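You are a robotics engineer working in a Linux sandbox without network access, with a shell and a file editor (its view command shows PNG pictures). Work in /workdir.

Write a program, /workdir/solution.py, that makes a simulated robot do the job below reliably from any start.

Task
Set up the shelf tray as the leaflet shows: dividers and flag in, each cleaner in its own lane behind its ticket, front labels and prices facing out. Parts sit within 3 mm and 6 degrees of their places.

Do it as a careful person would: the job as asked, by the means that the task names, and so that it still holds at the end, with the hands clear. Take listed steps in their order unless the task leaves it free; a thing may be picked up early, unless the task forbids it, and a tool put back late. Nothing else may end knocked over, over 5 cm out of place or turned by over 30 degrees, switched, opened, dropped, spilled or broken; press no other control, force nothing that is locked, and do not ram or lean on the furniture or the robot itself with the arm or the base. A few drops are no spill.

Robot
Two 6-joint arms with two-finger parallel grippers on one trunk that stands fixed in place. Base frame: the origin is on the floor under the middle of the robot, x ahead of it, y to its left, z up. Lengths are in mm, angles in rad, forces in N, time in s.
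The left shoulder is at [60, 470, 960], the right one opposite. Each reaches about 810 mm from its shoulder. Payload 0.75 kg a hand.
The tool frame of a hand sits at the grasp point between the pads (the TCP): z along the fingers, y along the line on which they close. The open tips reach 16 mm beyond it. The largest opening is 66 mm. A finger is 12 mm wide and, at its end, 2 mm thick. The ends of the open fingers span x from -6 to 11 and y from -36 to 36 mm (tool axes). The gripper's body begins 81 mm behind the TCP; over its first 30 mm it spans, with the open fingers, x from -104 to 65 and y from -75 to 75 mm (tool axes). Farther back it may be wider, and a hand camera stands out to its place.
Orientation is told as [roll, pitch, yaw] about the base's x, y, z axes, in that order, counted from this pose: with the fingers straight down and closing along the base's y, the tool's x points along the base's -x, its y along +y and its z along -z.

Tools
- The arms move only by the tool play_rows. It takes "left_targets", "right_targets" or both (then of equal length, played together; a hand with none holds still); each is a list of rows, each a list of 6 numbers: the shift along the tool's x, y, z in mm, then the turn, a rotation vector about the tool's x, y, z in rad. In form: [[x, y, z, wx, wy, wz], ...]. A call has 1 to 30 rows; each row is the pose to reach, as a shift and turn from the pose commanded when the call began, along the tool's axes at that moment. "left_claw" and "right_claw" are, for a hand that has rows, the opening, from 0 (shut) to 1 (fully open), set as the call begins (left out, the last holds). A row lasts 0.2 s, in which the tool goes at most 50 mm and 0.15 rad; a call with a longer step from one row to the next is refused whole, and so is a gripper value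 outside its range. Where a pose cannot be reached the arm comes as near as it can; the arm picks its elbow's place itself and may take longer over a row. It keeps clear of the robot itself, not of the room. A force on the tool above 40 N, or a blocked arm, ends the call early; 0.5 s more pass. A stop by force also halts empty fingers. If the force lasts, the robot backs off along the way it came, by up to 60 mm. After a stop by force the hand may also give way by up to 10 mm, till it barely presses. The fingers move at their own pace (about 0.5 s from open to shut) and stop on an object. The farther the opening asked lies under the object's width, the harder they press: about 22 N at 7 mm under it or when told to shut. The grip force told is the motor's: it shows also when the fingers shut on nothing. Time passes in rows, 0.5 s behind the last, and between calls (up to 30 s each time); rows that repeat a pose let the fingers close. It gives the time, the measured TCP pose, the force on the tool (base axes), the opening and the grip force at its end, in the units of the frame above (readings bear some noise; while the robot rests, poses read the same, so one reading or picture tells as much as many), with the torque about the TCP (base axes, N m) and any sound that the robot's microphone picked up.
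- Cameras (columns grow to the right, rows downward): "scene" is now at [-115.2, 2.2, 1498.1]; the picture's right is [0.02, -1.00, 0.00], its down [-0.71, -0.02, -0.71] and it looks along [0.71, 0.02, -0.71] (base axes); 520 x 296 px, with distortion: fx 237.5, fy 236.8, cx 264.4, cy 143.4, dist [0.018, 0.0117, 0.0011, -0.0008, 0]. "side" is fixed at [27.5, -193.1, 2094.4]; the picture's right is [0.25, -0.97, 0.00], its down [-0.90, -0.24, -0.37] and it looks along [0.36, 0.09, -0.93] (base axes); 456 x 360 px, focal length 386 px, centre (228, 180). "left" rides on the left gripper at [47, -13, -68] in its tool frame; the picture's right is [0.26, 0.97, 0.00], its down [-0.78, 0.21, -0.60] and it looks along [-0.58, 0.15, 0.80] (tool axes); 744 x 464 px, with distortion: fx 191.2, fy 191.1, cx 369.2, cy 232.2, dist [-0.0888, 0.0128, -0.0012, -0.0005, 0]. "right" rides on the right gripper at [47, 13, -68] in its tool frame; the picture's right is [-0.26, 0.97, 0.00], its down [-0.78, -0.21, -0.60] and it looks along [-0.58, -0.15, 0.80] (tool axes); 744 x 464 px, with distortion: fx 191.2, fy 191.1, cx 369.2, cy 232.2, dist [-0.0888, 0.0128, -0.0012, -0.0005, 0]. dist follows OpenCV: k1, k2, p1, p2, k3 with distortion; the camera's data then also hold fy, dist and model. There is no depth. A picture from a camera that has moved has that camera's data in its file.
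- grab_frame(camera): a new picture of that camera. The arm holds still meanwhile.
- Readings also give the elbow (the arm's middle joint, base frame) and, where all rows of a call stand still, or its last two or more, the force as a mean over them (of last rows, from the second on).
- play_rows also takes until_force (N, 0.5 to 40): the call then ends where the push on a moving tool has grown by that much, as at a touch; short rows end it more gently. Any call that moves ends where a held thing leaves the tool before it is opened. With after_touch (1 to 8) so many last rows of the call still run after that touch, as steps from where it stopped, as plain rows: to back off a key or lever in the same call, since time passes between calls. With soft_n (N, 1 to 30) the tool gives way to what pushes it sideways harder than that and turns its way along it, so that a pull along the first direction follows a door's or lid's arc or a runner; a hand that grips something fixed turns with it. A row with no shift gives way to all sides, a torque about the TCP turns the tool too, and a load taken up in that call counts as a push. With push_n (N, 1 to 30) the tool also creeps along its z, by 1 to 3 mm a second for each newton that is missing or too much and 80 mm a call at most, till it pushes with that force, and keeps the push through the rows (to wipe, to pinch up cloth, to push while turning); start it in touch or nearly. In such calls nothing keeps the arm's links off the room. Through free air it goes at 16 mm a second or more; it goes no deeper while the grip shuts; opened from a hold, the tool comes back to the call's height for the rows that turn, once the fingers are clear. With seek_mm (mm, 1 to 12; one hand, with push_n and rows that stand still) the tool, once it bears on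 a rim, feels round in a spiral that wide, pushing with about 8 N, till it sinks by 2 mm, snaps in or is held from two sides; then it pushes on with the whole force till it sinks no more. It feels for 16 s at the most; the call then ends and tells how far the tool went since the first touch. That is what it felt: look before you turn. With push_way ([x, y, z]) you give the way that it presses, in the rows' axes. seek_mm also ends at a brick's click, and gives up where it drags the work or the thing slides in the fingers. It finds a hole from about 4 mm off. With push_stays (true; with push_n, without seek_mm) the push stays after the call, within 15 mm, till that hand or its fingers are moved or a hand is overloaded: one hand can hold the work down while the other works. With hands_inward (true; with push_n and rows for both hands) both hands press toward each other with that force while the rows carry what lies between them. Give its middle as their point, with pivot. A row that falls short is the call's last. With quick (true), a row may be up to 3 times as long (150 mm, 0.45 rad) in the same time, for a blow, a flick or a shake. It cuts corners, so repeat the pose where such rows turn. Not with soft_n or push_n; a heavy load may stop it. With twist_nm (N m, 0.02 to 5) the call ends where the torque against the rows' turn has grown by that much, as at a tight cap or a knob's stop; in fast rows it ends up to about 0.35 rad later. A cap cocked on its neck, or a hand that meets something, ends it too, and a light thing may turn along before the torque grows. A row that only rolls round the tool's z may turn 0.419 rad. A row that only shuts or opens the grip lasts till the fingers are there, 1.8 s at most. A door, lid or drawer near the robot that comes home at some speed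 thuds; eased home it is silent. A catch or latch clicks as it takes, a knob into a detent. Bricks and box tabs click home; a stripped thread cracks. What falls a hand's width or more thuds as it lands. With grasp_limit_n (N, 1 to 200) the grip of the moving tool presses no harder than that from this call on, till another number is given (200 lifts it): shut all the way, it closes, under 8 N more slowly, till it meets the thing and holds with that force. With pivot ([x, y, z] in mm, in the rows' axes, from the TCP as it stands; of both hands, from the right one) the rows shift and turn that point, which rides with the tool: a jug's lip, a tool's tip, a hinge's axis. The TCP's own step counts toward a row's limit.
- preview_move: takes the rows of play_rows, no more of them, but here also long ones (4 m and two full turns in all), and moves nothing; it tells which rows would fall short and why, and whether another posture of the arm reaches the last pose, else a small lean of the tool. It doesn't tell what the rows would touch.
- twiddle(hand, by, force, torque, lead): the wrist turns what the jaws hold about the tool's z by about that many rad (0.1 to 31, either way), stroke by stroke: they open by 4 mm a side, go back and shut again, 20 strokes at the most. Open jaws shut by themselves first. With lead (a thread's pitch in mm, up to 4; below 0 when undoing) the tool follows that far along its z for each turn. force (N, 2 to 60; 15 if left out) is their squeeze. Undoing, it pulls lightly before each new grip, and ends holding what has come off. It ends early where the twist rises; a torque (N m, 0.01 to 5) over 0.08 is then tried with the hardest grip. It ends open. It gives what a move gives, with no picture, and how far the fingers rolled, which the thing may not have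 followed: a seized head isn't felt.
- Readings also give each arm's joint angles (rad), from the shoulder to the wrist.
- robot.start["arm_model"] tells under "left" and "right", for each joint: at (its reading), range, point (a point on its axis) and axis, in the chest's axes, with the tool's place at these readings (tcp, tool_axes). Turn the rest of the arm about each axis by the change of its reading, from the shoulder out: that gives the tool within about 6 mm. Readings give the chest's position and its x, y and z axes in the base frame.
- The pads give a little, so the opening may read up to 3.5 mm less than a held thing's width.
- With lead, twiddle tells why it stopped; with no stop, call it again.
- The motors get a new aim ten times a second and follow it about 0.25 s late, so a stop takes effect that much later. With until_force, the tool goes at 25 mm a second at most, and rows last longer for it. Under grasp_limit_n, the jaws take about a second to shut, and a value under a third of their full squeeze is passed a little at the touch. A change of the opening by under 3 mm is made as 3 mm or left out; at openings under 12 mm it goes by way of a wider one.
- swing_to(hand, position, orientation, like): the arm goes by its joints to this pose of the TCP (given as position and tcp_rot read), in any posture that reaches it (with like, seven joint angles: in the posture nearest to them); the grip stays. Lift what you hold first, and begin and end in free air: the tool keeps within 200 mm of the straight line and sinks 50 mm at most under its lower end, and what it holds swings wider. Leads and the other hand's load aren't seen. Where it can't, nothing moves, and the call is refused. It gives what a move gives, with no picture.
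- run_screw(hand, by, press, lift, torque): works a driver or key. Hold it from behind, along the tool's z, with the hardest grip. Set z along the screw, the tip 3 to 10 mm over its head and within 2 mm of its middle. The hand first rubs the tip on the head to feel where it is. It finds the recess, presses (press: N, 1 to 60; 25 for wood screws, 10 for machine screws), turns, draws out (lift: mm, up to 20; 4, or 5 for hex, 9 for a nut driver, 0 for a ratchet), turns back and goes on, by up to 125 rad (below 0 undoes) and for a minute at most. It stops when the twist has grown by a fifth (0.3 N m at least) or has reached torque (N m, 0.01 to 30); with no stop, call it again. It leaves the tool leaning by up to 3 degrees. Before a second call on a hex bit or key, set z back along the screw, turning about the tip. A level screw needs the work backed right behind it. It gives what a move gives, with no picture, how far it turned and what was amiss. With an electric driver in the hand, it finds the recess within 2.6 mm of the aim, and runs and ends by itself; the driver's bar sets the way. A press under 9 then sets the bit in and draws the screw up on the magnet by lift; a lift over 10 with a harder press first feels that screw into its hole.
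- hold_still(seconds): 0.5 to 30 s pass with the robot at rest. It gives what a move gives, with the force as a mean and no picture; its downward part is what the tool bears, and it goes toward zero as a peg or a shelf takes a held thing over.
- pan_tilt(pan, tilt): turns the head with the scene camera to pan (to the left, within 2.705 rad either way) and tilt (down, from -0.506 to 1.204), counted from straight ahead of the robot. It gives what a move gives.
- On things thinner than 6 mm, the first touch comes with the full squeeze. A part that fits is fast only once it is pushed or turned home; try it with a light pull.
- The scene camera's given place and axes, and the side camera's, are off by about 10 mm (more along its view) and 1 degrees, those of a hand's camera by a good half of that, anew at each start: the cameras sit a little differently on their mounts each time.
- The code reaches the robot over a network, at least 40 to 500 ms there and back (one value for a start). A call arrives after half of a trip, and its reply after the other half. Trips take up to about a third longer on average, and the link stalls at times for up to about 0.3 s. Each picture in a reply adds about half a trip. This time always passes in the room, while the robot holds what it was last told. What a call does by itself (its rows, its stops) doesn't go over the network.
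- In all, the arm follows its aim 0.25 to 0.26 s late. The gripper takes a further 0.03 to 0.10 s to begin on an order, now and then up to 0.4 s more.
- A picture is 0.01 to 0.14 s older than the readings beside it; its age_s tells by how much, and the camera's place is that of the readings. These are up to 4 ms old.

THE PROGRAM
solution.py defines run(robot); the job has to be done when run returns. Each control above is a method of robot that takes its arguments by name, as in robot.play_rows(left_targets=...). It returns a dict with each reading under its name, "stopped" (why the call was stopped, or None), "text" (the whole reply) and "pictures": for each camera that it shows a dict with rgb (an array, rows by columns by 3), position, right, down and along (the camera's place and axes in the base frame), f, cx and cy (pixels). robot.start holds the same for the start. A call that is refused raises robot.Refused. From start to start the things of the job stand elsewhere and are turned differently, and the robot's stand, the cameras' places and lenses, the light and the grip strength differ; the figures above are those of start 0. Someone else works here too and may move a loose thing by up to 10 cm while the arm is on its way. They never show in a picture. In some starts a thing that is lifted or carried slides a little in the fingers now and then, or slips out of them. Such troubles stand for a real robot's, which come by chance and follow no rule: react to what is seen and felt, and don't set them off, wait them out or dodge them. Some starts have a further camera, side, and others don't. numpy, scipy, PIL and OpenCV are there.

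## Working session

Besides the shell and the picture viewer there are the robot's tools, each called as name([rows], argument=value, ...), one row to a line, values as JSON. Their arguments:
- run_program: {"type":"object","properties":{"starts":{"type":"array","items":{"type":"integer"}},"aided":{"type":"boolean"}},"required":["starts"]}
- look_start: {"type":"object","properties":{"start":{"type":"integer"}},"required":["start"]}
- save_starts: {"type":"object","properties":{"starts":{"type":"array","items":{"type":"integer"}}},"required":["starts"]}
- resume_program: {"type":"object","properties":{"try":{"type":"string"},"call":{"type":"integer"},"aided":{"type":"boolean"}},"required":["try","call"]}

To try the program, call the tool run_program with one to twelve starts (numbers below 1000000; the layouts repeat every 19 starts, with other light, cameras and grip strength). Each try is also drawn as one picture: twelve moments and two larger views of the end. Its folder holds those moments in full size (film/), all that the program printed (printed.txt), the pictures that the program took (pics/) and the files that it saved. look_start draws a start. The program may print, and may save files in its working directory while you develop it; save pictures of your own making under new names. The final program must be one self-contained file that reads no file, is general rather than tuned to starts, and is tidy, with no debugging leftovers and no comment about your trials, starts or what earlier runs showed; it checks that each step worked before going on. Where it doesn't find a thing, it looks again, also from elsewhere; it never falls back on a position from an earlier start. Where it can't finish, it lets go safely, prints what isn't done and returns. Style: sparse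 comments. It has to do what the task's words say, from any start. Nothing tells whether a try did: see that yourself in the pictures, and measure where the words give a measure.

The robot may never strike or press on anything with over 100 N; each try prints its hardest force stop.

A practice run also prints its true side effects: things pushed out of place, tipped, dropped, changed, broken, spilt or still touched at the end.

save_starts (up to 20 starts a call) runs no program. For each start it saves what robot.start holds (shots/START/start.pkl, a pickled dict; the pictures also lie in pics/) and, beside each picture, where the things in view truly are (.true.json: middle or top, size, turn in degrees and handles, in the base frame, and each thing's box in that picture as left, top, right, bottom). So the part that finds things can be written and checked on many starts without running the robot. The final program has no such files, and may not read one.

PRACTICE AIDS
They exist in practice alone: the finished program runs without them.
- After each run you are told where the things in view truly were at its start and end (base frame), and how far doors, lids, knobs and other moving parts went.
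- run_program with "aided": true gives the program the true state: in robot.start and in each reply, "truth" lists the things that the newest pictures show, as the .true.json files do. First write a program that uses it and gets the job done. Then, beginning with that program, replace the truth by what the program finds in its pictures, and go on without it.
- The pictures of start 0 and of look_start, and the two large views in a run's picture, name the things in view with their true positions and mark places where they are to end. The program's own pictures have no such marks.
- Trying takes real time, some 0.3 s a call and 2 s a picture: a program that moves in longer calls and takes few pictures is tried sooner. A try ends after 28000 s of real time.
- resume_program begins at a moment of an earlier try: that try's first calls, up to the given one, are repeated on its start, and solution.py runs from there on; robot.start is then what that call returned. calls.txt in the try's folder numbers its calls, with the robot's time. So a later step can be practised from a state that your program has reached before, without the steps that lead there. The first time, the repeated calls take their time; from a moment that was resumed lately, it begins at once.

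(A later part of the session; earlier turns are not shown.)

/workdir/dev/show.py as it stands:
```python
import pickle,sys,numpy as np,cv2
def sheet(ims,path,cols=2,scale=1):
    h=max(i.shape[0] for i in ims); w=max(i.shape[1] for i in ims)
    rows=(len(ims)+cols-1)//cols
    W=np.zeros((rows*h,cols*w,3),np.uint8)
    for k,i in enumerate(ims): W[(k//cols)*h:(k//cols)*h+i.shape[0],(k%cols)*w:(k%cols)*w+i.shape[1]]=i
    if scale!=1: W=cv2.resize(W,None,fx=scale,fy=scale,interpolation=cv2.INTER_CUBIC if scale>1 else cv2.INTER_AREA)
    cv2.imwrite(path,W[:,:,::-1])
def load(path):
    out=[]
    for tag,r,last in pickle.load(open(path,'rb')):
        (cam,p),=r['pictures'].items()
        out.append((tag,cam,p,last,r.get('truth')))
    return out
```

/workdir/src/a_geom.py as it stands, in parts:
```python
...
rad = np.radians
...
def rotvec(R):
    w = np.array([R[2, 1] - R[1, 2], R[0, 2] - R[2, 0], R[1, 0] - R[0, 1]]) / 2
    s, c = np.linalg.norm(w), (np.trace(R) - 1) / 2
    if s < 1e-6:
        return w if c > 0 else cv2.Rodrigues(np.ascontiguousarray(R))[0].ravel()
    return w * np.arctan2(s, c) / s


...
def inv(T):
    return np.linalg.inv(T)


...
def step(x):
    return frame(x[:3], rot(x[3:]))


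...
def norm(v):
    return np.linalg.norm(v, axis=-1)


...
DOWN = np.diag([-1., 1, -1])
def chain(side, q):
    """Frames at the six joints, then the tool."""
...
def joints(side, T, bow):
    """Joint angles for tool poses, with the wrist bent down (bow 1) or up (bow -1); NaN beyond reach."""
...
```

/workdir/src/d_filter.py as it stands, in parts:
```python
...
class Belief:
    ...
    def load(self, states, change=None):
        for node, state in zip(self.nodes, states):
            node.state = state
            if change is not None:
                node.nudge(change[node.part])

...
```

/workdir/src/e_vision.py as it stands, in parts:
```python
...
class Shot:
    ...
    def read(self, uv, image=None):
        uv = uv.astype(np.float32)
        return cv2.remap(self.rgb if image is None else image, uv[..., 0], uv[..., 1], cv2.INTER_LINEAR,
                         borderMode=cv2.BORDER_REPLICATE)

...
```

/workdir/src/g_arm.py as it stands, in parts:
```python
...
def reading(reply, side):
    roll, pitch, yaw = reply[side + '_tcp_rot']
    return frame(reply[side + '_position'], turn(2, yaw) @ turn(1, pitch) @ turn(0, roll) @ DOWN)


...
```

View /workdir/runs/009_start7/film.png

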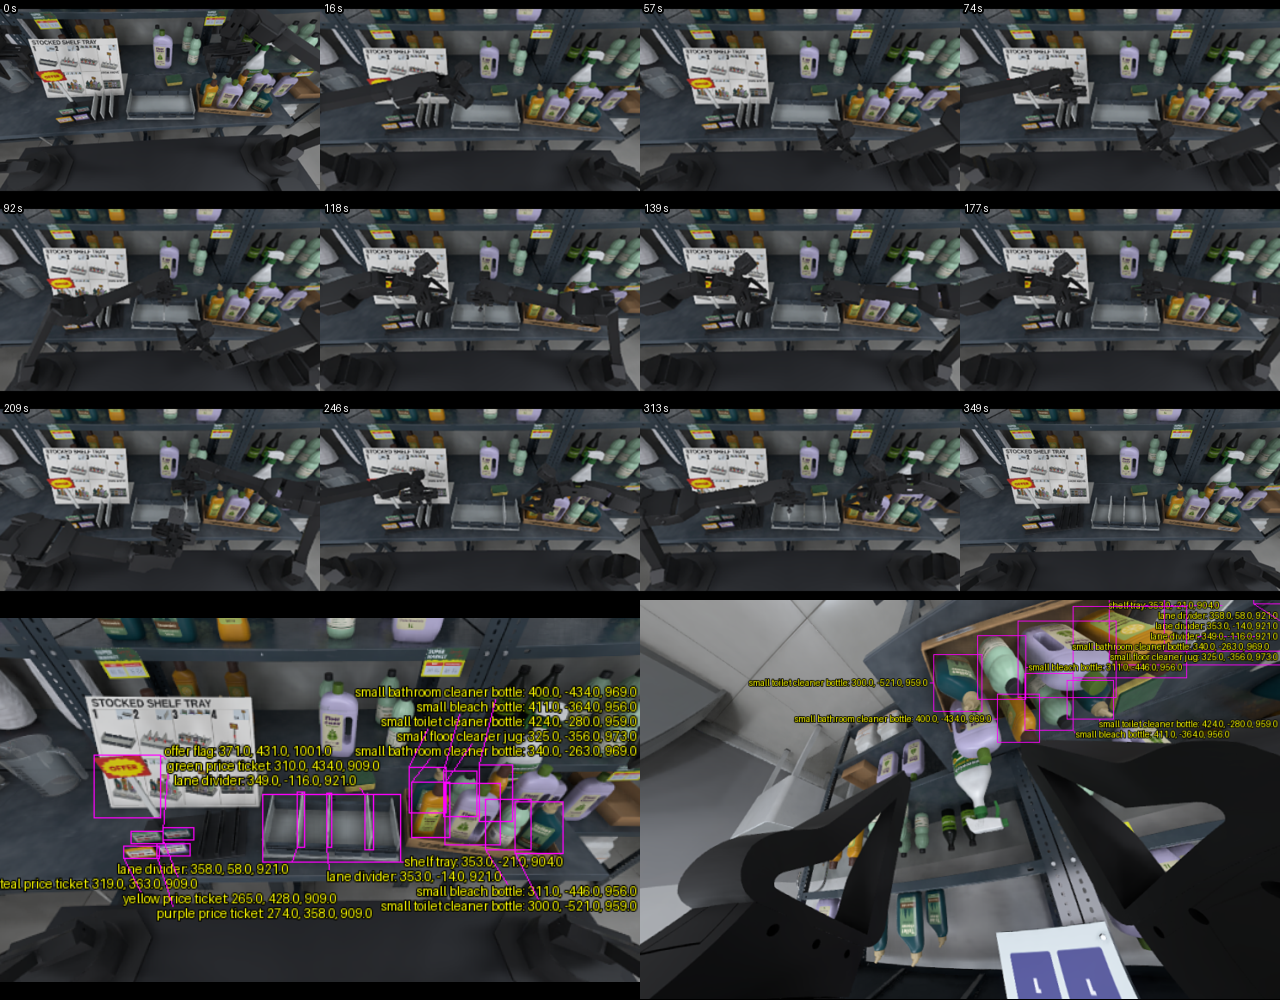

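```bash
cd /workdir && export OMP_NUM_THREADS=1 && cat > dev/moves.py <<'E'
exec(open('/workdir/dev/lab.py').read())
def moves(run,side):
    L=pickle.load(open(f'/workdir/runs/{run}/log.pkl','rb')); bow=lambda r:-1 if r[side+'_joint angles'][5]<0 else 1
    cmd=reading(L['start'],side); q=joints(side,cmd,1); out=[]
    for n,(name,a,r) in enumerate(L['log']):
        if side+'_position' not in r: continue
        qn=joints(side,reading(r,side),bow(r))
        if side+'_targets' in a:
            Ts=np.array([cmd]+[cmd@step(np.array(x)) for x in a[side+'_targets']]); A=joints(side,Ts,bow(r)); cmd=Ts[-1]
            out.append(dict(n=n+1,A=A,q0=q,q=qn,r=r,a=a))
            if r['stopped'] or any('reach' in k for k in r): cmd=reading(r,side)
        elif norm(qn-q)>1e-3: out.append(dict(n=n+1,A=np.array([joints(side,cmd,bow(r))]*2),q0=q,q=qn,r=r,a=None))
        q=qn
    return out
if __name__=='__main__':
    np.set_printoptions(precision=2,suppress=True,linewidth=220,sign=' ',floatmode='fixed')
    f=lambda v:' '.join(f'{x:6.2f}' for x in np.degrees(v))
    for m in moves(sys.argv[1],sys.argv[2])[:int(sys.argv[3])]:
        A=m['A']; print(f"{m['n']:3d}{'w' if m['a'] is None else ' '}{len(A)-1:2d} dA",f(A[-1]-A[0]),'| dq',f(m['q']-m['q0']),'| lag',f(A[-1]-m['q']))
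E
python3 dev/moves.py 009_start5 left 60; for r in runs/009_start*; do tail -n1 $r/trace.txt; done
```

```text
  1 19 dA  84.95 -66.79  48.64  -6.08  -7.55  72.60 | dq  89.80 -66.68  49.10  -9.26  -7.24  75.83 | lag  -4.85  -0.10  -0.46   3.18  -0.32  -3.22
  2w 1 dA   0.00   0.00   0.00   0.00   0.00   0.00 | dq  -0.41  -0.01   0.05   0.37  -0.03  -0.30 | lag  -4.44  -0.09  -0.51   2.81  -0.29  -2.92
  5  8 dA -26.71   4.82  21.86  -1.64 -35.02   4.16 | dq -29.50   4.07  21.61  -0.49 -34.81   2.65 | lag  -1.65   0.67  -0.29   1.66  -0.49  -1.41
  7 13 dA -47.15  36.32 -24.89  12.68 -14.16 -22.61 | dq -48.42  36.27 -24.20  13.70 -14.63 -23.66 | lag  -0.38   0.72  -0.98   0.64  -0.02  -0.37
  9 15 dA -10.94 -35.02  55.38  67.22  17.72 -101.15 | dq -11.45 -34.66  54.51  67.51  17.36 -101.98 | lag   0.13   0.36  -0.11   0.34   0.33   0.46
 11 15 dA  84.98  -5.10 -54.07 -78.00  31.70 119.19 | dq  89.40  -4.70 -52.88 -80.37  31.83 122.35 | lag  -4.29  -0.04  -1.31   2.72   0.20  -2.69
 12w 1 dA   0.00   0.00   0.00   0.00   0.00   0.00 | dq  -0.33  -0.03  -0.25   0.23   0.15  -0.30 | lag  -3.96  -0.01  -1.06   2.49   0.05  -2.39
 14w 1 dA   0.00   0.00   0.00   0.00   0.00   0.00 | dq   0.04  -0.04  -0.06  -0.05  -0.01   0.01 | lag  -3.99   0.03  -1.00   2.54   0.06  -2.41
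 16w 1 dA   0.00   0.00   0.00   0.00   0.00   0.00 | dq   0.06  -0.05   0.01  -0.06  -0.07   0.05 | lag  -4.06   0.09  -1.01   2.59   0.12  -2.45
 18w 1 dA   0.00   0.00   0.00   0.00   0.00   0.00 | dq   0.03   0.01  -0.05  -0.01   0.04   0.02 | lag  -4.09   0.08  -0.96   2.61   0.08  -2.47
 20w 1 dA   0.00   0.00   0.00   0.00   0.00   0.00 | dq   0.04  -0.06  -0.01  -0.05  -0.04   0.02 | lag  -4.13   0.14  -0.96   2.65   0.12  -2.49
 22w 1 dA   0.00   0.00   0.00   0.00   0.00   0.00 | dq   0.06   0.03  -0.13  -0.03   0.11   0.03 | lag  -4.19   0.11  -0.83   2.68   0.01  -2.52
 23 17 dA -58.67  46.57   2.51  16.78 -37.53 -46.51 | dq -62.92  46.29   2.30  18.75 -38.18 -48.92 | lag   0.06   0.39  -0.63   0.71   0.66  -0.11
 25  6 dA   4.45   0.07   2.85  -2.01  -1.93   2.46 | dq   4.53   0.13   2.09  -1.79  -1.36   2.53 | lag  -0.01   0.34   0.14   0.48   0.09  -0.18
 26  5 dA  -0.63   1.20   2.63   0.82  -4.06  -1.58 | dq  -0.44   1.18   2.57   0.47  -3.64  -1.37 | lag  -0.21   0.36   0.20   0.83  -0.33  -0.38
 27  4 dA   0.72   0.73   1.29  -0.68  -2.34   0.83 | dq   0.41   0.85   0.96  -0.57  -2.28   0.27 | lag   0.11   0.25   0.52   0.72  -0.39   0.18
 29  4 dA  -0.44   0.14   0.82   0.80  -0.80  -0.53 | dq  -0.02   0.02   1.18   0.48  -1.26   0.33 | lag  -0.31   0.37   0.17   1.04   0.07  -0.69
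 30  3 dA  -0.00  -0.00   0.00   0.00   0.00  -0.00 | dq  -0.14  -0.01   0.06   0.28  -0.04  -0.42 | lag  -0.17   0.38   0.11   0.77   0.11  -0.27
 31  6 dA  -0.00  -1.69  -1.64  -0.20   1.92   0.40 | dq   0.04  -0.43  -1.09  -0.43   1.77   0.54 | lag  -0.22  -0.87  -0.44   1.00   0.26  -0.41
 32  8 dA  -0.14  -2.51  -5.59  -0.69   8.01   1.34 | dq   0.01  -2.48  -5.34  -0.68   7.93   1.33 | lag  -0.37  -0.90  -0.70   1.00   0.34  -0.41
 33 22 dA -22.21  36.43 -56.50   4.21  24.79 -23.94 | dq -22.45  36.24 -58.20   4.96  25.81 -23.99 | lag  -0.12  -0.72   1.01   0.24  -0.68  -0.36
 36  5 dA  -0.76  -0.70   4.27  -0.39  -3.25  -0.57 | dq  -0.56  -0.03   5.04  -0.41  -3.83  -0.86 | lag  -0.32  -1.39   0.23   0.26  -0.10  -0.07
 37  4 dA   0.48  -0.80   0.81   0.36  -0.83  -0.01 | dq   0.15  -0.86   0.81   0.14  -0.67   0.03 | lag   0.01  -1.33   0.23   0.47  -0.26  -0.11
 40  5 dA   0.02   1.04   0.88  -0.29  -0.98  -0.19 | dq   0.01  -0.13   0.90  -0.03  -1.25  -0.04 | lag   0.01  -0.16   0.21   0.21   0.01  -0.27
 41  4 dA   0.01   0.07   0.06   0.06   0.70  -0.17 | dq   0.01   0.09  -0.06  -0.10   0.76  -0.33 | lag   0.01  -0.18   0.34   0.37  -0.05  -0.11
 42  5 dA  -0.01  -0.64   0.21   0.21  -0.87   0.69 | dq   0.01   0.00  -0.64  -0.02   0.10   0.70 | lag  -0.01  -0.82   1.18   0.60  -1.02  -0.13
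 43  4 dA  -0.24  -0.56   0.92   0.13  -0.82  -0.84 | dq  -0.24  -0.03   0.86   0.44  -0.82  -1.01 | lag  -0.01  -1.35   1.24   0.28  -1.02   0.04
 44  4 dA   0.25   0.06   0.14  -0.58  -0.08   0.57 | dq   0.21  -0.06   0.92  -0.48  -0.86   0.51 | lag   0.03  -1.23   0.46   0.19  -0.24   0.10
 45  6 dA   0.02   0.71   0.22   0.38  -0.16  -0.45 | dq   0.01   0.02   0.09   0.08   0.12  -0.25 | lag   0.05  -0.54   0.59   0.48  -0.51  -0.10
 46  5 dA   0.00  -0.05   1.16   0.03  -1.13  -0.25 | dq   0.02  -0.04   0.70   0.08  -0.99  -0.25 | lag   0.03  -0.55   1.06   0.44  -0.65  -0.10
 47  9 dA  -0.06   0.62   3.63   0.15  -3.75  -0.84 | dq  -0.01  -0.06   4.38   0.30  -4.35  -0.79 | lag  -0.02   0.13   0.31   0.29  -0.05  -0.14
 50  3 dA   0.00   0.00   0.00   0.00   0.00   0.00 | dq  -0.03  -0.02   0.02   0.11  -0.05  -0.05 | lag   0.01   0.15   0.29   0.19  -0.00  -0.09
 51  7 dA   0.02  -1.68  -3.07  -0.11   3.28   0.78 | dq  -0.00   0.00  -2.80  -0.25   3.51   0.77 | lag   0.04  -1.53   0.01   0.32  -0.22  -0.08
 52  7 dA   0.00   1.55  -7.10  -0.15   6.56   1.47 | dq   0.00  -0.06  -7.43  -0.16   6.71   1.56 | lag   0.04   0.08   0.34   0.33  -0.37  -0.17
 55 17 dA  26.89 -49.00  52.86 -53.54 -26.96 114.18 | dq  27.24 -48.31  53.36 -53.94 -27.16 114.57 | lag  -0.31  -0.62  -0.15   0.74  -0.17  -0.57
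 56w 1 dA   0.00   0.00   0.00   0.00   0.00   0.00 | dq  -0.01  -0.08   0.10   0.05  -0.10  -0.10 | lag  -0.30  -0.54  -0.25   0.69  -0.07  -0.47
 58w 1 dA   0.00   0.00   0.00   0.00   0.00   0.00 | dq   0.03  -0.03   0.03  -0.01   0.02   0.02 | lag  -0.32  -0.51  -0.28   0.70  -0.09  -0.49
 62w 1 dA   0.00   0.00   0.00   0.00   0.00   0.00 | dq  -0.04  -0.10   0.07   0.12  -0.12  -0.18 | lag  -0.28  -0.36  -0.37   0.57   0.02  -0.30
 63w 1 dA   0.00   0.00   0.00   0.00   0.00   0.00 | dq   0.06   0.00   0.01  -0.12   0.05   0.11 | lag  -0.34  -0.36  -0.38   0.70  -0.03  -0.41
 66w 1 dA   0.00   0.00   0.00   0.00   0.00   0.00 | dq  -0.04  -0.08   0.06   0.10  -0.11  -0.09 | lag  -0.30  -0.24  -0.44   0.59   0.06  -0.29
 70w 1 dA   0.00   0.00   0.00   0.00   0.00   0.00 | dq   0.04   0.08  -0.09  -0.07   0.10   0.13 | lag  -0.35  -0.30  -0.36   0.65  -0.07  -0.42
 73w 1 dA   0.00   0.00   0.00   0.00   0.00   0.00 | dq   0.02  -0.08   0.10  -0.11  -0.10   0.05 | lag  -0.37  -0.22  -0.47   0.76   0.03  -0.47
 77w 1 dA   0.00   0.00   0.00   0.00   0.00   0.00 | dq  -0.07  -0.09   0.05   0.12  -0.11  -0.12 | lag  -0.31  -0.11  -0.48   0.63   0.10  -0.31
 80w 1 dA   0.00   0.00   0.00   0.00   0.00   0.00 | dq   0.05  -0.03   0.07  -0.18  -0.02   0.18 | lag  -0.38  -0.08  -0.52   0.80   0.08  -0.47
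 88w 1 dA   0.00   0.00   0.00   0.00   0.00   0.00 | dq  -0.03  -0.06   0.04   0.09  -0.11  -0.08 | lag  -0.34   0.00  -0.52   0.68   0.15  -0.34
 89 18 dA   1.32  11.24   5.49  48.10   1.79 -85.05 | dq   1.19  10.58   6.00  47.85   1.25 -85.07 | lag  -0.20   0.67  -1.04   0.93   0.69  -0.33
 91  5 dA   0.27   0.97   1.99  -0.01  -2.95   0.44 | dq   0.08   1.06   1.20   0.04  -2.67   0.33 | lag  -0.01   0.58  -0.25   0.88   0.41  -0.22
 92  5 dA   0.18   1.24   2.71   0.43  -3.34  -0.60 | dq   0.38   1.29   2.68   0.11  -3.32  -0.32 | lag  -0.21   0.53  -0.22   1.19   0.39  -0.50
 93  4 dA  -0.51   0.70   1.26   0.31  -1.99  -0.42 | dq  -0.43   0.54   1.11   0.44  -1.51  -0.34 | lag  -0.29   0.70  -0.07   1.06  -0.08  -0.59
 95  4 dA   0.40   0.44   0.59  -0.25  -1.26  -0.22 | dq   0.15   0.73   0.39  -0.04  -1.18  -0.22 | lag  -0.04   0.41   0.12   0.86  -0.16  -0.59
 96  5 dA   0.06  -1.46   0.20   0.29  -0.08  -0.01 | dq   0.05  -0.07   0.02  -0.02   0.04   0.07 | lag  -0.04  -0.99   0.30   1.17  -0.27  -0.66
 97  3 dA   0.00   0.00  -0.00  -0.00   0.00   0.00 | dq   0.00  -0.46   0.49   0.04  -0.59  -0.02 | lag  -0.04  -0.52  -0.19   1.13   0.32  -0.64
 98  5 dA   0.00  -1.06  -1.21  -0.40   1.53   0.41 | dq   0.05  -0.80  -0.61  -0.18   1.37   0.18 | lag  -0.09  -0.79  -0.80   0.90   0.47  -0.41
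 99  8 dA  -0.22  -2.61  -5.65  -0.58   8.20   1.08 | dq   0.00  -2.66  -5.67  -0.60   8.41   1.26 | lag  -0.31  -0.73  -0.78   0.93   0.26  -0.59
100 24 dA -28.29  39.29 -59.54   6.07  25.68 -30.07 | dq -28.66  39.60 -61.67   6.58  27.06 -30.56 | lag   0.06  -1.05   1.35   0.41  -1.11  -0.10
103  5 dA   0.04  -0.30   3.48  -0.65  -2.72  -0.05 | dq   0.01  -0.09   4.77  -0.49  -3.72  -0.39 | lag   0.08  -1.26   0.06   0.25  -0.10   0.24
104  4 dA   0.03  -0.38   0.31  -0.14  -0.42   0.26 | dq   0.00  -0.27   0.33  -0.01  -0.49   0.27 | lag   0.11  -1.37   0.04   0.12  -0.03   0.23
107  5 dA   0.05   1.13   0.64  -0.18  -0.48  -0.46 | dq  -0.00   0.05  -0.24  -0.21   0.38  -0.33 | lag   0.16  -0.30   0.93   0.15  -0.90   0.10
108  5 dA   0.05  -1.39   0.97   0.35  -0.94   0.16 | dq   0.10  -0.17   1.49   0.09  -1.70   0.03 | lag   0.11  -1.52   0.42   0.41  -0.13   0.23
109  4 dA  -0.27  -0.05  -1.23  -0.34   1.31  -0.16 | dq  -0.09  -0.11  -0.61   0.01   1.05   0.06 | lag  -0.07  -1.46  -0.21   0.06   0.13  -0.00
[160 p49 319s] END cpu 22 [('left', array([ 0.3, -0.1, -0.2, -1.3,  0.1,  0.7]), array([-0.2,  0.7,  0.7]), array([ 3.6, -0.7, -8.1]), array([0.2, 1.4, 0.1, 0.2, 0.2, 0.1])), ('right', array([ 0.2,  0.2, -0.1, -1. ,  0.9, -2.3]), array([-0.5,  0.7, -0.7]), array([ 0. , -0.5, -8.2]), array([0.4, 1.3, 0.5, 0.2, 0.2, 0.4]))]
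[152 p49 278s] END cpu 21 [('left', array([ 0. , -0.1,  0.3, -0.4,  0.6,  1.4]), array([-1.2, -0.5,  0.4]), array([ 4.7, -3.8, -4.2]), array([0.1, 1.3, 0.7, 0.2, 0.6, 0.3])), ('right', array([ 0. ,  0.4, -0.6, -0.9,  2.4,  0.3]), array([0.8, 0.4, 1.4]), array([-2. ,  2. , -7.9]), array([0.2, 1.8, 0.8, 0.3, 0.3, 0.1]))]
[205 p65 349s] END cpu 27 [('left', array([-1.6,  0.4, -0.1,  4.2, -0.2, -3.5]), array([-0.3, -2.1,  1.2]), array([-5. , -5.4,  4.4]), array([0.4, 1.4, 0.5, 0.4, 0.1, 0.2])), ('right', array([ 0.3,  0.1, -0.3, -1.1,  1.4, -2.4]), array([-0.3,  0.2,  1.2]), array([-1.5,  9.8,  2.9]), array([0.6, 1.5, 0.7, 0.5, 0.3, 0.8]))]
```

```bash
cd /workdir && export OMP_NUM_THREADS=1 && cat > tmp/fitE.py <<'E'
src=open('/workdir/dev/moves.py').read().split("if __name__")[0]; exec(src)
from scipy.optimize import least_squares
f=lambda v:' '.join(f'{x:6.2f}' for x in np.degrees(v))
for run in ('009_start5','009_start7','009_start0'):
  for side in ('left','right'):
    M=[m for m in moves(run,side) if m['a']]
    L=pickle.load(open(f'/workdir/runs/{run}/log.pkl','rb')); T0=reading(L['start'],side)
    C=np.array([chain(side,m['A'][-1])[-1] for m in M]); C0=np.array([chain(side,m['A'][0])[-1] for m in M]); Q=np.array([m['q'] for m in M]); D=np.array([m['q']-m['q0'] for m in M])
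    mv=np.abs(D)>rad(.4)
    def res(x):
        E=T0@step(x[:6]*[1,1,1,.01,.01,.01])@inv(T0); lag=np.degrees(joints(side,E@C,1)-Q)
        return np.nan_to_num((lag-x[6:12]*np.sign(D)-np.r_[0,x[12:14],0,0,0])[mv],nan=3)
    r=least_squares(res,np.zeros(14),loss='soft_l1',f_scale=.1); x=r.x; T=T0@step(x[:6]*[1,1,1,.01,.01,.01]); Mx=T[:3,:3]@DOWN
    print(run,side,'read',T0[:3,3],L['start'][side+'_tcp_rot'],'cmd',T[:3,3],rotvec(Mx).round(4).tolist(),'half',x[6:12],'sag',x[12:],'rms',np.sqrt(np.mean(res(x)**2)).round(2),np.median(np.abs(res(x))).round(2))
    if run=='009_start5' and side=='left':
        E=T@inv(T0); A=joints(side,E@C,1); A0=joints(side,E@C0,1)
        for m,a,a0 in list(zip(M,A,A0))[:45]: print(f"{m['n']:3d} dA",f(a-a0),'| dq',f(m['q']-m['q0']),'| lag',f(a-m['q']),'|',f(np.delete(m['r'][side+'_joint angles'],2)*[-1,1,1,-1,1,-1]-m['q']))
E
python3 tmp/fitE.py
```

```text
009_start5 left read [ 281.    66.2 1095.2] [0.014, 0.007, -0.005] cmd [ 280.2    66.72 1103.55] [-0.0051, -0.0002, -0.0049] half [0.08 0.51 0.34 0.06 0.15 0.02] sag [-0.66 -0.49] rms 0.35 0.17
  1 dA  89.41 -66.24  49.54  -8.86  -7.33  75.70 | dq  89.80 -66.68  49.10  -9.26  -7.24  75.83 | lag  -0.38  -0.23  -0.16   0.22   0.01  -0.17 |  -0.17   0.07  -0.02   0.22   0.06  -0.20
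  5 dA -29.81   4.50  21.74  -0.51 -35.36   2.45 | dq -29.50   4.07  21.61  -0.49 -34.81   2.65 | lag  -0.28   0.23  -0.11  -0.17  -0.50  -0.08 |   0.06   0.03  -0.00  -0.06   0.02   0.15
  7 dA -48.41  35.99 -25.28  14.03 -14.28 -23.80 | dq -48.42  36.27 -24.20  13.70 -14.63 -23.66 | lag  -0.27  -0.05  -1.19   0.16  -0.16  -0.22 |  -0.05  -0.02   0.08   0.05  -0.08   0.03
  9 dA -11.24 -34.78  55.46  67.66  17.81 -101.85 | dq -11.45 -34.66  54.51  67.51  17.36 -101.98 | lag  -0.06  -0.17  -0.24   0.32   0.29  -0.09 |   0.11  -0.08  -0.00  -0.20  -0.02   0.30
 11 dA  89.59  -4.69 -53.64 -80.94  32.05 122.72 | dq  89.40  -4.70 -52.88 -80.37  31.83 122.35 | lag   0.14  -0.16  -1.00  -0.25   0.50   0.28 |  -0.19   0.03  -0.06   0.19   0.06  -0.18
 23 dA -62.94  46.01   2.02  18.99 -37.98 -49.18 | dq -62.92  46.29   2.30  18.75 -38.18 -48.92 | lag   0.21  -0.28  -0.81  -0.05   0.51   0.19 |   0.03   0.07   0.06   0.02   0.06   0.04
 25 dA   4.45   0.11   2.88  -2.11  -1.93   2.53 | dq   4.53   0.13   2.09  -1.79  -1.36   2.53 | lag   0.13  -0.30  -0.02  -0.37  -0.07   0.19 |  -0.03   0.06   0.04  -0.08  -0.02   0.09
 26 dA  -0.68   1.21   2.61   0.81  -4.06  -1.56 | dq  -0.44   1.18   2.57   0.47  -3.64  -1.37 | lag  -0.11  -0.28   0.03  -0.03  -0.49  -0.00 |   0.01  -0.03  -0.01  -0.09   0.01   0.15
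 27 dA   0.71   0.74   1.29  -0.72  -2.34   0.86 | dq   0.41   0.85   0.96  -0.57  -2.28   0.27 | lag   0.19  -0.38   0.35  -0.17  -0.55   0.58 |   0.00   0.04   0.00  -0.09  -0.00   0.22
 29 dA  -0.45   0.14   0.82   0.80  -0.80  -0.54 | dq  -0.02   0.02   1.18   0.48  -1.26   0.33 | lag  -0.24  -0.26  -0.01   0.15  -0.09  -0.28 |  -0.03   0.02  -0.03   0.00   0.05   0.06
 30 dA  -0.00   0.00   0.00   0.00   0.00  -0.00 | dq  -0.14  -0.01   0.06   0.28  -0.04  -0.42 | lag  -0.10  -0.25  -0.07  -0.13  -0.05   0.13 |  -0.01   0.04  -0.03  -0.16   0.09   0.19
 31 dA   0.04  -1.69  -1.62  -0.19   1.91   0.38 | dq   0.04  -0.43  -1.09  -0.43   1.77   0.54 | lag  -0.11  -1.51  -0.61   0.12   0.09  -0.02 |   0.06  -0.05  -0.04  -0.01   0.04  -0.06
 32 dA  -0.05  -2.52  -5.57  -0.64   8.01   1.30 | dq   0.01  -2.48  -5.34  -0.68   7.93   1.33 | lag  -0.17  -1.56  -0.84   0.17   0.17  -0.06 |  -0.06   0.02  -0.09  -0.01   0.13  -0.02
 33 dA -22.38  36.55 -57.24   4.71  25.25 -24.25 | dq -22.45  36.24 -58.20   4.96  25.81 -23.99 | lag  -0.09  -1.25   0.12  -0.09  -0.40  -0.32 |  -0.01  -0.01   0.02  -0.11   0.10   0.08
 36 dA  -0.77  -0.74   4.34  -0.38  -3.28  -0.57 | dq  -0.56  -0.03   5.04  -0.41  -3.83  -0.86 | lag  -0.30  -1.95  -0.58  -0.06   0.15  -0.03 |  -0.02   0.02   0.08   0.01  -0.08   0.08
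 37 dA   0.48  -0.81   0.84   0.35  -0.85  -0.01 | dq   0.15  -0.86   0.81   0.14  -0.67   0.03 | lag   0.03  -1.91  -0.55   0.14  -0.03  -0.08 |  -0.00  -0.04   0.07  -0.02   0.02   0.10
 40 dA   0.01   1.04   0.88  -0.29  -0.97  -0.19 | dq   0.01  -0.13   0.90  -0.03  -1.25  -0.04 | lag   0.02  -0.74  -0.57  -0.12   0.25  -0.23 |  -0.01   0.09  -0.15   0.01   0.06   0.08
 41 dA   0.00   0.07   0.06   0.06   0.70  -0.17 | dq   0.01   0.09  -0.06  -0.10   0.76  -0.33 | lag   0.02  -0.76  -0.45   0.04   0.19  -0.07 |  -0.02  -0.00   0.03  -0.00   0.10   0.07
 42 dA  -0.01  -0.64   0.22   0.21  -0.88   0.69 | dq   0.01   0.00  -0.64  -0.02   0.10   0.70 | lag   0.01  -1.40   0.41   0.27  -0.79  -0.09 |  -0.03  -0.00   0.04   0.02   0.00  -0.01
 43 dA  -0.24  -0.57   0.94   0.13  -0.83  -0.84 | dq  -0.24  -0.03   0.86   0.44  -0.82  -1.01 | lag   0.00  -1.94   0.48  -0.04  -0.80   0.08 |   0.04   0.03  -0.02  -0.14   0.02   0.09
 44 dA   0.25   0.06   0.14  -0.58  -0.08   0.57 | dq   0.21  -0.06   0.92  -0.48  -0.86   0.51 | lag   0.05  -1.82  -0.29  -0.14  -0.02   0.14 |   0.00  -0.03  -0.13  -0.05   0.08   0.09
 45 dA   0.02   0.71   0.21   0.38  -0.15  -0.44 | dq   0.01   0.02   0.09   0.08   0.12  -0.25 | lag   0.06  -1.13  -0.17   0.15  -0.29  -0.06 |  -0.01  -0.04   0.00  -0.02   0.02   0.11
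 46 dA  -0.00  -0.05   1.18   0.03  -1.13  -0.25 | dq   0.02  -0.04   0.70   0.08  -0.99  -0.25 | lag   0.04  -1.14   0.31   0.10  -0.43  -0.05 |  -0.02  -0.01  -0.12  -0.10   0.15   0.07
 47 dA  -0.08   0.60   3.65   0.15  -3.76  -0.83 | dq  -0.01  -0.06   4.38   0.30  -4.35  -0.79 | lag  -0.03  -0.49  -0.42  -0.05   0.16  -0.10 |  -0.01   0.05  -0.20   0.01   0.09  -0.06
 50 dA   0.00   0.00   0.00   0.00   0.00   0.00 | dq  -0.03  -0.02   0.02   0.11  -0.05  -0.05 | lag   0.01  -0.47  -0.44  -0.15   0.21  -0.04 |   0.02   0.07  -0.11   0.01   0.14  -0.01
 51 dA   0.04  -1.67  -3.07  -0.11   3.28   0.77 | dq  -0.00   0.00  -2.80  -0.25   3.51   0.77 | lag   0.05  -2.14  -0.72  -0.01  -0.02  -0.04 |   0.02   0.01  -0.01  -0.08   0.01   0.03
 52 dA   0.02   1.61  -7.21  -0.14   6.62   1.46 | dq   0.00  -0.06  -7.43  -0.16   6.71   1.56 | lag   0.06  -0.47  -0.50   0.01  -0.10  -0.14 |   0.02   0.07  -0.08  -0.09   0.13   0.07
 55 dA  27.37 -49.11  53.69 -54.30 -27.07 114.67 | dq  27.24 -48.31  53.36 -53.94 -27.16 114.57 | lag   0.19  -1.27  -0.16  -0.35  -0.01  -0.04 |  -0.01  -0.03  -0.04   0.16  -0.05  -0.19
 89 dA   1.05  11.30   5.41  48.23   1.45 -85.14 | dq   1.19  10.58   6.00  47.85   1.25 -85.07 | lag   0.02   0.06  -1.13  -0.02   0.51   0.11 |   0.04  -0.03  -0.00  -0.07  -0.06   0.13
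 91 dA   0.24   0.98   1.98  -0.03  -2.95   0.46 | dq   0.08   1.06   1.20   0.04  -2.67   0.33 | lag   0.17  -0.01  -0.35  -0.10   0.23   0.23 |   0.07   0.06   0.00  -0.12   0.15   0.08
 92 dA   0.13   1.25   2.70   0.40  -3.34  -0.57 | dq   0.38   1.29   2.68   0.11  -3.32  -0.32 | lag  -0.07  -0.05  -0.34   0.19   0.21  -0.02 |  -0.02  -0.02   0.01   0.06   0.03   0.11
 93 dA  -0.54   0.70   1.25   0.30  -1.99  -0.42 | dq  -0.43   0.54   1.11   0.44  -1.51  -0.34 | lag  -0.18   0.11  -0.20   0.05  -0.26  -0.10 |   0.01   0.01   0.11  -0.03  -0.06   0.16
 95 dA   0.39   0.45   0.59  -0.27  -1.25  -0.20 | dq   0.15   0.73   0.39  -0.04  -1.18  -0.22 | lag   0.06  -0.17  -0.00  -0.17  -0.34  -0.09 |  -0.03  -0.03  -0.00   0.01   0.03   0.03
 96 dA   0.08  -1.46   0.21   0.29  -0.09  -0.00 | dq   0.05  -0.07   0.02  -0.02   0.04   0.07 | lag   0.08  -1.57   0.18   0.14  -0.46  -0.16 |  -0.08  -0.02   0.09   0.03  -0.01  -0.03
 97 dA  -0.00  -0.00  -0.00  -0.00   0.00  -0.00 | dq   0.00  -0.46   0.49   0.04  -0.59  -0.02 | lag   0.08  -1.11  -0.31   0.10   0.13  -0.14 |   0.03   0.10  -0.11  -0.01   0.18  -0.01
 98 dA   0.03  -1.07  -1.21  -0.39   1.53   0.40 | dq   0.05  -0.80  -0.61  -0.18   1.37   0.18 | lag   0.06  -1.37  -0.91  -0.12   0.28   0.08 |  -0.02   0.04  -0.02   0.05   0.01   0.03
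 99 dA  -0.12  -2.63  -5.62  -0.52   8.20   1.03 | dq   0.00  -2.66  -5.67  -0.60   8.41   1.26 | lag  -0.06  -1.34  -0.86  -0.04   0.07  -0.14 |  -0.02   0.00  -0.03  -0.03   0.02   0.04
100 dA -28.52  39.35 -60.31   6.70  26.15 -30.49 | dq -28.66  39.60 -61.67   6.58  27.06 -30.56 | lag   0.09  -1.59   0.49   0.08  -0.84  -0.07 |   0.05  -0.12   0.22  -0.14  -0.05   0.11
103 dA   0.03  -0.33   3.54  -0.65  -2.75  -0.05 | dq   0.01  -0.09   4.77  -0.49  -3.72  -0.39 | lag   0.11  -1.83  -0.74  -0.08   0.14   0.27 |   0.03   0.08  -0.03  -0.05   0.06   0.10
104 dA   0.03  -0.39   0.32  -0.14  -0.42   0.25 | dq   0.00  -0.27   0.33  -0.01  -0.49   0.27 | lag   0.14  -1.95  -0.75  -0.21   0.21   0.26 |   0.03  -0.05   0.10  -0.04  -0.02   0.13
107 dA   0.04   1.13   0.63  -0.18  -0.48  -0.46 | dq  -0.00   0.05  -0.24  -0.21   0.38  -0.33 | lag   0.18  -0.87   0.13  -0.18  -0.65   0.13 |   0.04  -0.05   0.06  -0.00  -0.00   0.05
108 dA   0.05  -1.40   1.01   0.35  -0.96   0.16 | dq   0.10  -0.17   1.49   0.09  -1.70   0.03 | lag   0.13  -2.11  -0.35   0.08   0.09   0.26 |  -0.01  -0.05  -0.05  -0.04  -0.02   0.14
109 dA  -0.27  -0.04  -1.25  -0.33   1.32  -0.17 | dq  -0.09  -0.11  -0.61   0.01   1.05   0.06 | lag  -0.05  -2.04  -0.99  -0.27   0.36   0.03 |   0.02   0.06  -0.02  -0.11   0.02   0.07
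110 dA   0.23   1.26   0.96  -0.07  -0.88  -0.11 | dq   0.09  -0.03   0.24  -0.28  -0.22  -0.04 | lag   0.09  -0.75  -0.27  -0.06  -0.30  -0.04 |  -0.01  -0.02  -0.09  -0.06   0.07   0.00
111 dA  -0.23   0.08   0.09   0.57  -0.30  -0.09 | dq  -0.07   0.05   0.24   0.45  -0.67  -0.22 | lag  -0.07  -0.72  -0.42   0.07   0.07   0.10 |   0.00   0.04   0.02  -0.10  -0.01   0.05
009_start5 right read [ 301.4 -742.3 1086.3] [0.021, 0.019, -0.002] cmd [ 301.08 -742.23 1091.58] [0.0084, 0.0116, -0.0022] half [0.15 0.53 0.2  0.09 0.15 0.08] sag [-0.88 -0.21] rms 0.31 0.13
009_start7 left read [ 300.7  469.4 1156.7] [0.002, 0.012, 0.0] cmd [ 300.1   469.29 1159.73] [0.001, 0.0008, -0.0005] half [0.07 0.46 0.36 0.15 0.17 0.21] sag [-0.69 -0.53] rms 0.33 0.17
009_start7 right read [ 268.2 -231.  1160.7] [-0.01, 0.007, 0.002] cmd [ 267.43 -231.57 1164.73] [0.001, 0.0005, 0.0015] half [0.15 0.32 0.38 0.19 0.14 0.07] sag [-0.51 -0.41] rms 0.3 0.15
009_start0 left read [ 283.3   54.4 1094.9] [0.014, 0.007, -0.005] cmd [ 282.28   55.52 1103.21] [-0.0043, 0.0003, -0.0055] half [0.06 0.59 0.32 0.07 0.13 0.05] sag [-0.9  -0.51] rms 0.32 0.16
009_start0 right read [ 217.9 -686.3 1144.6] [0.016, 0.014, -0.002] cmd [ 217.5  -685.72 1147.85] [0.0082, 0.0068, -0.0018] half [0.19 0.3  0.32 0.2  0.16 0.13] sag [-0.81 -0.51] rms 0.32 0.15
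```

```bash
cd /workdir && export OMP_NUM_THREADS=1 && cat > tmp/rows.py <<'E'
src=open('/workdir/dev/moves.py').read().split("if __name__")[0]; exec(src)
f=lambda v:' '.join(f'{x:6.2f}' for x in np.degrees(v))
M=moves('009_start5','left')
for m in M:
    if m['n'] in (36,37,40,41,42,43,44,45,46,96,97):
        print(m['n'],'dq',f(m['q']-m['q0']),'F',m['r']['left_wrist_force'],'t',m['r']['time_s'],'dpos',(chain('left',m['q'])[-1]-chain('left',m['q0'])[-1])[:3,3])
        for a in m['A'][1:]: print('     ',f(a-m['A'][0]),(chain('left',a)[-1]-chain('left',m['A'][0])[-1])[:3,3])
print([k for k in M[5]['r']])
E
python3 tmp/rows.py; sed -n 36,48p runs/009_start5/calls.txt | cut -c1-300
```

```text
36 dq  -0.56  -0.03   5.04  -0.41  -3.83  -0.86 F [9.8, -13.2, 2.2] t 84.5 dpos [ -6.1  -3.7 -26.9]
       -0.30  -0.16   0.50  -0.05  -0.26  -0.03 [-2.68 -1.59 -1.17]
       -0.54  -0.43   2.00  -0.18  -1.39  -0.23 [-5.1  -3.16 -6.7 ]
       -0.69  -0.62   3.54  -0.32  -2.64  -0.46 [ -6.75  -4.32 -13.05]
       -0.76  -0.70   4.27  -0.39  -3.25  -0.57 [ -7.57  -4.89 -16.23]
       -0.76  -0.70   4.27  -0.39  -3.25  -0.57 [ -7.57  -4.89 -16.23]
37 dq   0.15  -0.86   0.81   0.14  -0.67   0.03 F [8.7, -12.6, 1.6] t 86.1 dpos [1.2 1.6 4.3]
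        0.17  -0.06   0.06   0.08  -0.06  -0.00 [1.46 1.24 0.34]
        0.39  -0.44   0.44   0.34  -0.45  -0.01 [3.82 3.2  2.26]
        0.48  -0.80   0.81   0.36  -0.83  -0.01 [4.5  3.76 3.98]
        0.48  -0.80   0.81   0.36  -0.83  -0.01 [4.5  3.76 3.98]
40 dq   0.01  -0.13   0.90  -0.03  -1.25  -0.04 F [3.6, -5.2, 2.6] t 88.8 dpos [ 0.8 -1.2 -3.3]
        0.01   0.15   0.18  -0.11  -0.13   0.01 [-0.23 -0.2  -2.52]
        0.01   0.52   0.42  -0.23  -0.35  -0.01 [-0.4  -0.58 -7.56]
        0.02   0.97   0.55  -0.25  -0.53  -0.06 [ -0.23  -0.92 -12.61]
        0.02   1.04   0.88  -0.29  -0.98  -0.19 [ -0.05  -1.45 -15.08]
        0.02   1.04   0.88  -0.29  -0.98  -0.19 [ -0.05  -1.45 -15.08]
41 dq   0.01   0.09  -0.06  -0.10   0.76  -0.33 F [-1.1, 2.4, -0.3] t 90.4 dpos [-1.6  1.8 -1. ]
        0.00   0.00   0.00   0.00   0.21  -0.01 [-0.4   0.6  -0.18]
        0.00   0.03   0.02   0.03   0.59  -0.07 [-1.11  1.77 -0.69]
        0.01   0.07   0.06   0.06   0.70  -0.17 [-1.29  2.28 -1.35]
        0.01   0.07   0.06   0.06   0.70  -0.17 [-1.29  2.28 -1.35]
42 dq   0.01   0.00  -0.64  -0.02   0.10   0.70 F [-1.0, 1.5, -1.3] t 92.1 dpos [ 1.  -1.3  3.6]
       -0.00  -0.04   0.01   0.05  -0.13   0.22 [ 0.33 -0.23  0.43]
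       -0.00  -0.17   0.05   0.13  -0.39   0.58 [ 0.96 -0.69  1.64]
       -0.01  -0.48   0.15   0.18  -0.71   0.65 [ 1.44 -1.18  4.37]
       -0.01  -0.64   0.21   0.21  -0.87   0.69 [ 1.69 -1.41  5.74]
       -0.01  -0.64   0.21   0.21  -0.87   0.69 [ 1.69 -1.41  5.74]
43 dq  -0.24  -0.03   0.86   0.44  -0.82  -1.01 F [6.4, -8.7, 2.4] t 93.6 dpos [-0.6 -0.8 -3.9]
       -0.03  -0.11   0.10   0.01  -0.09  -0.26 [-0.2  -0.11  0.53]
       -0.18  -0.55   0.68   0.09  -0.60  -0.68 [-1.28 -0.78  1.94]
       -0.24  -0.56   0.92   0.13  -0.82  -0.84 [-1.7  -1.14  0.71]
       -0.24  -0.56   0.92   0.13  -0.82  -0.84 [-1.7  -1.14  0.71]
44 dq   0.21  -0.06   0.92  -0.48  -0.86   0.51 F [8.6, -11.0, 1.5] t 95.2 dpos [ 0.2  0.3 -4.6]
        0.03   0.00   0.01  -0.16  -0.01   0.11 [-0.22 -0.12 -0.2 ]
        0.16   0.02   0.09  -0.46  -0.05   0.41 [-0.07  0.21 -1.07]
        0.25   0.06   0.14  -0.58  -0.08   0.57 [ 0.23  0.58 -1.8 ]
        0.25   0.06   0.14  -0.58  -0.08   0.57 [ 0.23  0.58 -1.8 ]
45 dq   0.01   0.02   0.09   0.08   0.12  -0.25 F [-4.2, 4.8, -1.8] t 97.1 dpos [-0.1  0.8 -0.7]
        0.00   0.07   0.02   0.13  -0.02  -0.13 [ 0.38  0.28 -0.72]
        0.01   0.23   0.07   0.25  -0.05  -0.25 [ 0.73  0.52 -2.43]
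        0.02   0.47   0.15   0.31  -0.11  -0.35 [ 0.97  0.69 -5.15]
        0.02   0.63   0.20   0.35  -0.14  -0.41 [ 1.13  0.81 -6.97]
        0.02   0.71   0.22   0.38  -0.16  -0.45 [ 1.2   0.87 -7.88]
        0.02   0.71   0.22   0.38  -0.16  -0.45 [ 1.2   0.87 -7.88]
46 dq   0.02  -0.04   0.70   0.08  -0.99  -0.25 F [4.1, -5.2, 2.0] t 98.9 dpos [ 0.9 -0.7 -3.1]
       -0.01  -0.13   0.22  -0.07  -0.10  -0.03 [-0.52  0.1  -0.03]
       -0.00  -0.16   0.72  -0.02  -0.64  -0.14 [-0.25  0.04 -2.28]
       -0.00  -0.09   1.04   0.02  -0.98  -0.22 [-0.07 -0.02 -4.53]
        0.00  -0.05   1.16   0.03  -1.13  -0.25 [ 0.01 -0.04 -5.66]
        0.00  -0.05   1.16   0.03  -1.13  -0.25 [ 0.01 -0.04 -5.66]
96 dq   0.05  -0.07   0.02  -0.02   0.04   0.07 F [5.8, -2.0, -1.9] t 178.6 dpos [-0.1  0.4  0.3]
        0.00  -0.23   0.01   0.04  -0.00  -0.00 [0.11 0.08 1.61]
        0.01  -0.70   0.02   0.11  -0.01  -0.00 [0.3  0.24 4.85]
        0.01  -1.16   0.03   0.19  -0.01  -0.00 [0.47 0.42 8.08]
        0.06  -1.46   0.20   0.29  -0.08  -0.01 [0.16 1.21 9.31]
        0.06  -1.46   0.20   0.29  -0.08  -0.01 [0.16 1.21 9.31]
97 dq   0.00  -0.46   0.49   0.04  -0.59  -0.02 F [6.5, -3.3, 1.2] t 180.2 dpos [-0.5  0.2  1. ]
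        0.00   0.00  -0.00  -0.00   0.00   0.00 [ 0. -0.  0.]
        0.00   0.00  -0.00  -0.00   0.00   0.00 [ 0. -0.  0.]
        0.00   0.00  -0.00  -0.00   0.00   0.00 [ 0. -0.  0.]
['stopped', 'time_s', 'left_position', 'left_tcp_rot', 'left_wrist_force', 'left_moment', 'left_finger_gap', 'left_gripper_force', 'left_joint angles', 'left_elbow', 'right_position', 'right_tcp_rot', 'right_wrist_force', 'right_moment', 'right_finger_gap', 'right_gripper_force', 'right_joint angles', 'right_elbow', "left joints allow a turn about the tool's z of", 'chest position', 'chest axes', 'head pan, tilt', 'truth', 'pictures']
36 84.5 s play_rows
37 86.1 s play_rows
38 86.3 s grab_frame
39 86.8 s grab_frame
40 88.8 s play_rows
41 90.4 s play_rows
42 92.1 s play_rows
43 93.6 s play_rows
44 95.2 s play_rows
45 97.1 s play_rows
46 98.9 s play_rows
47 101.4 s play_rows
48 101.6 s grab_frame
```

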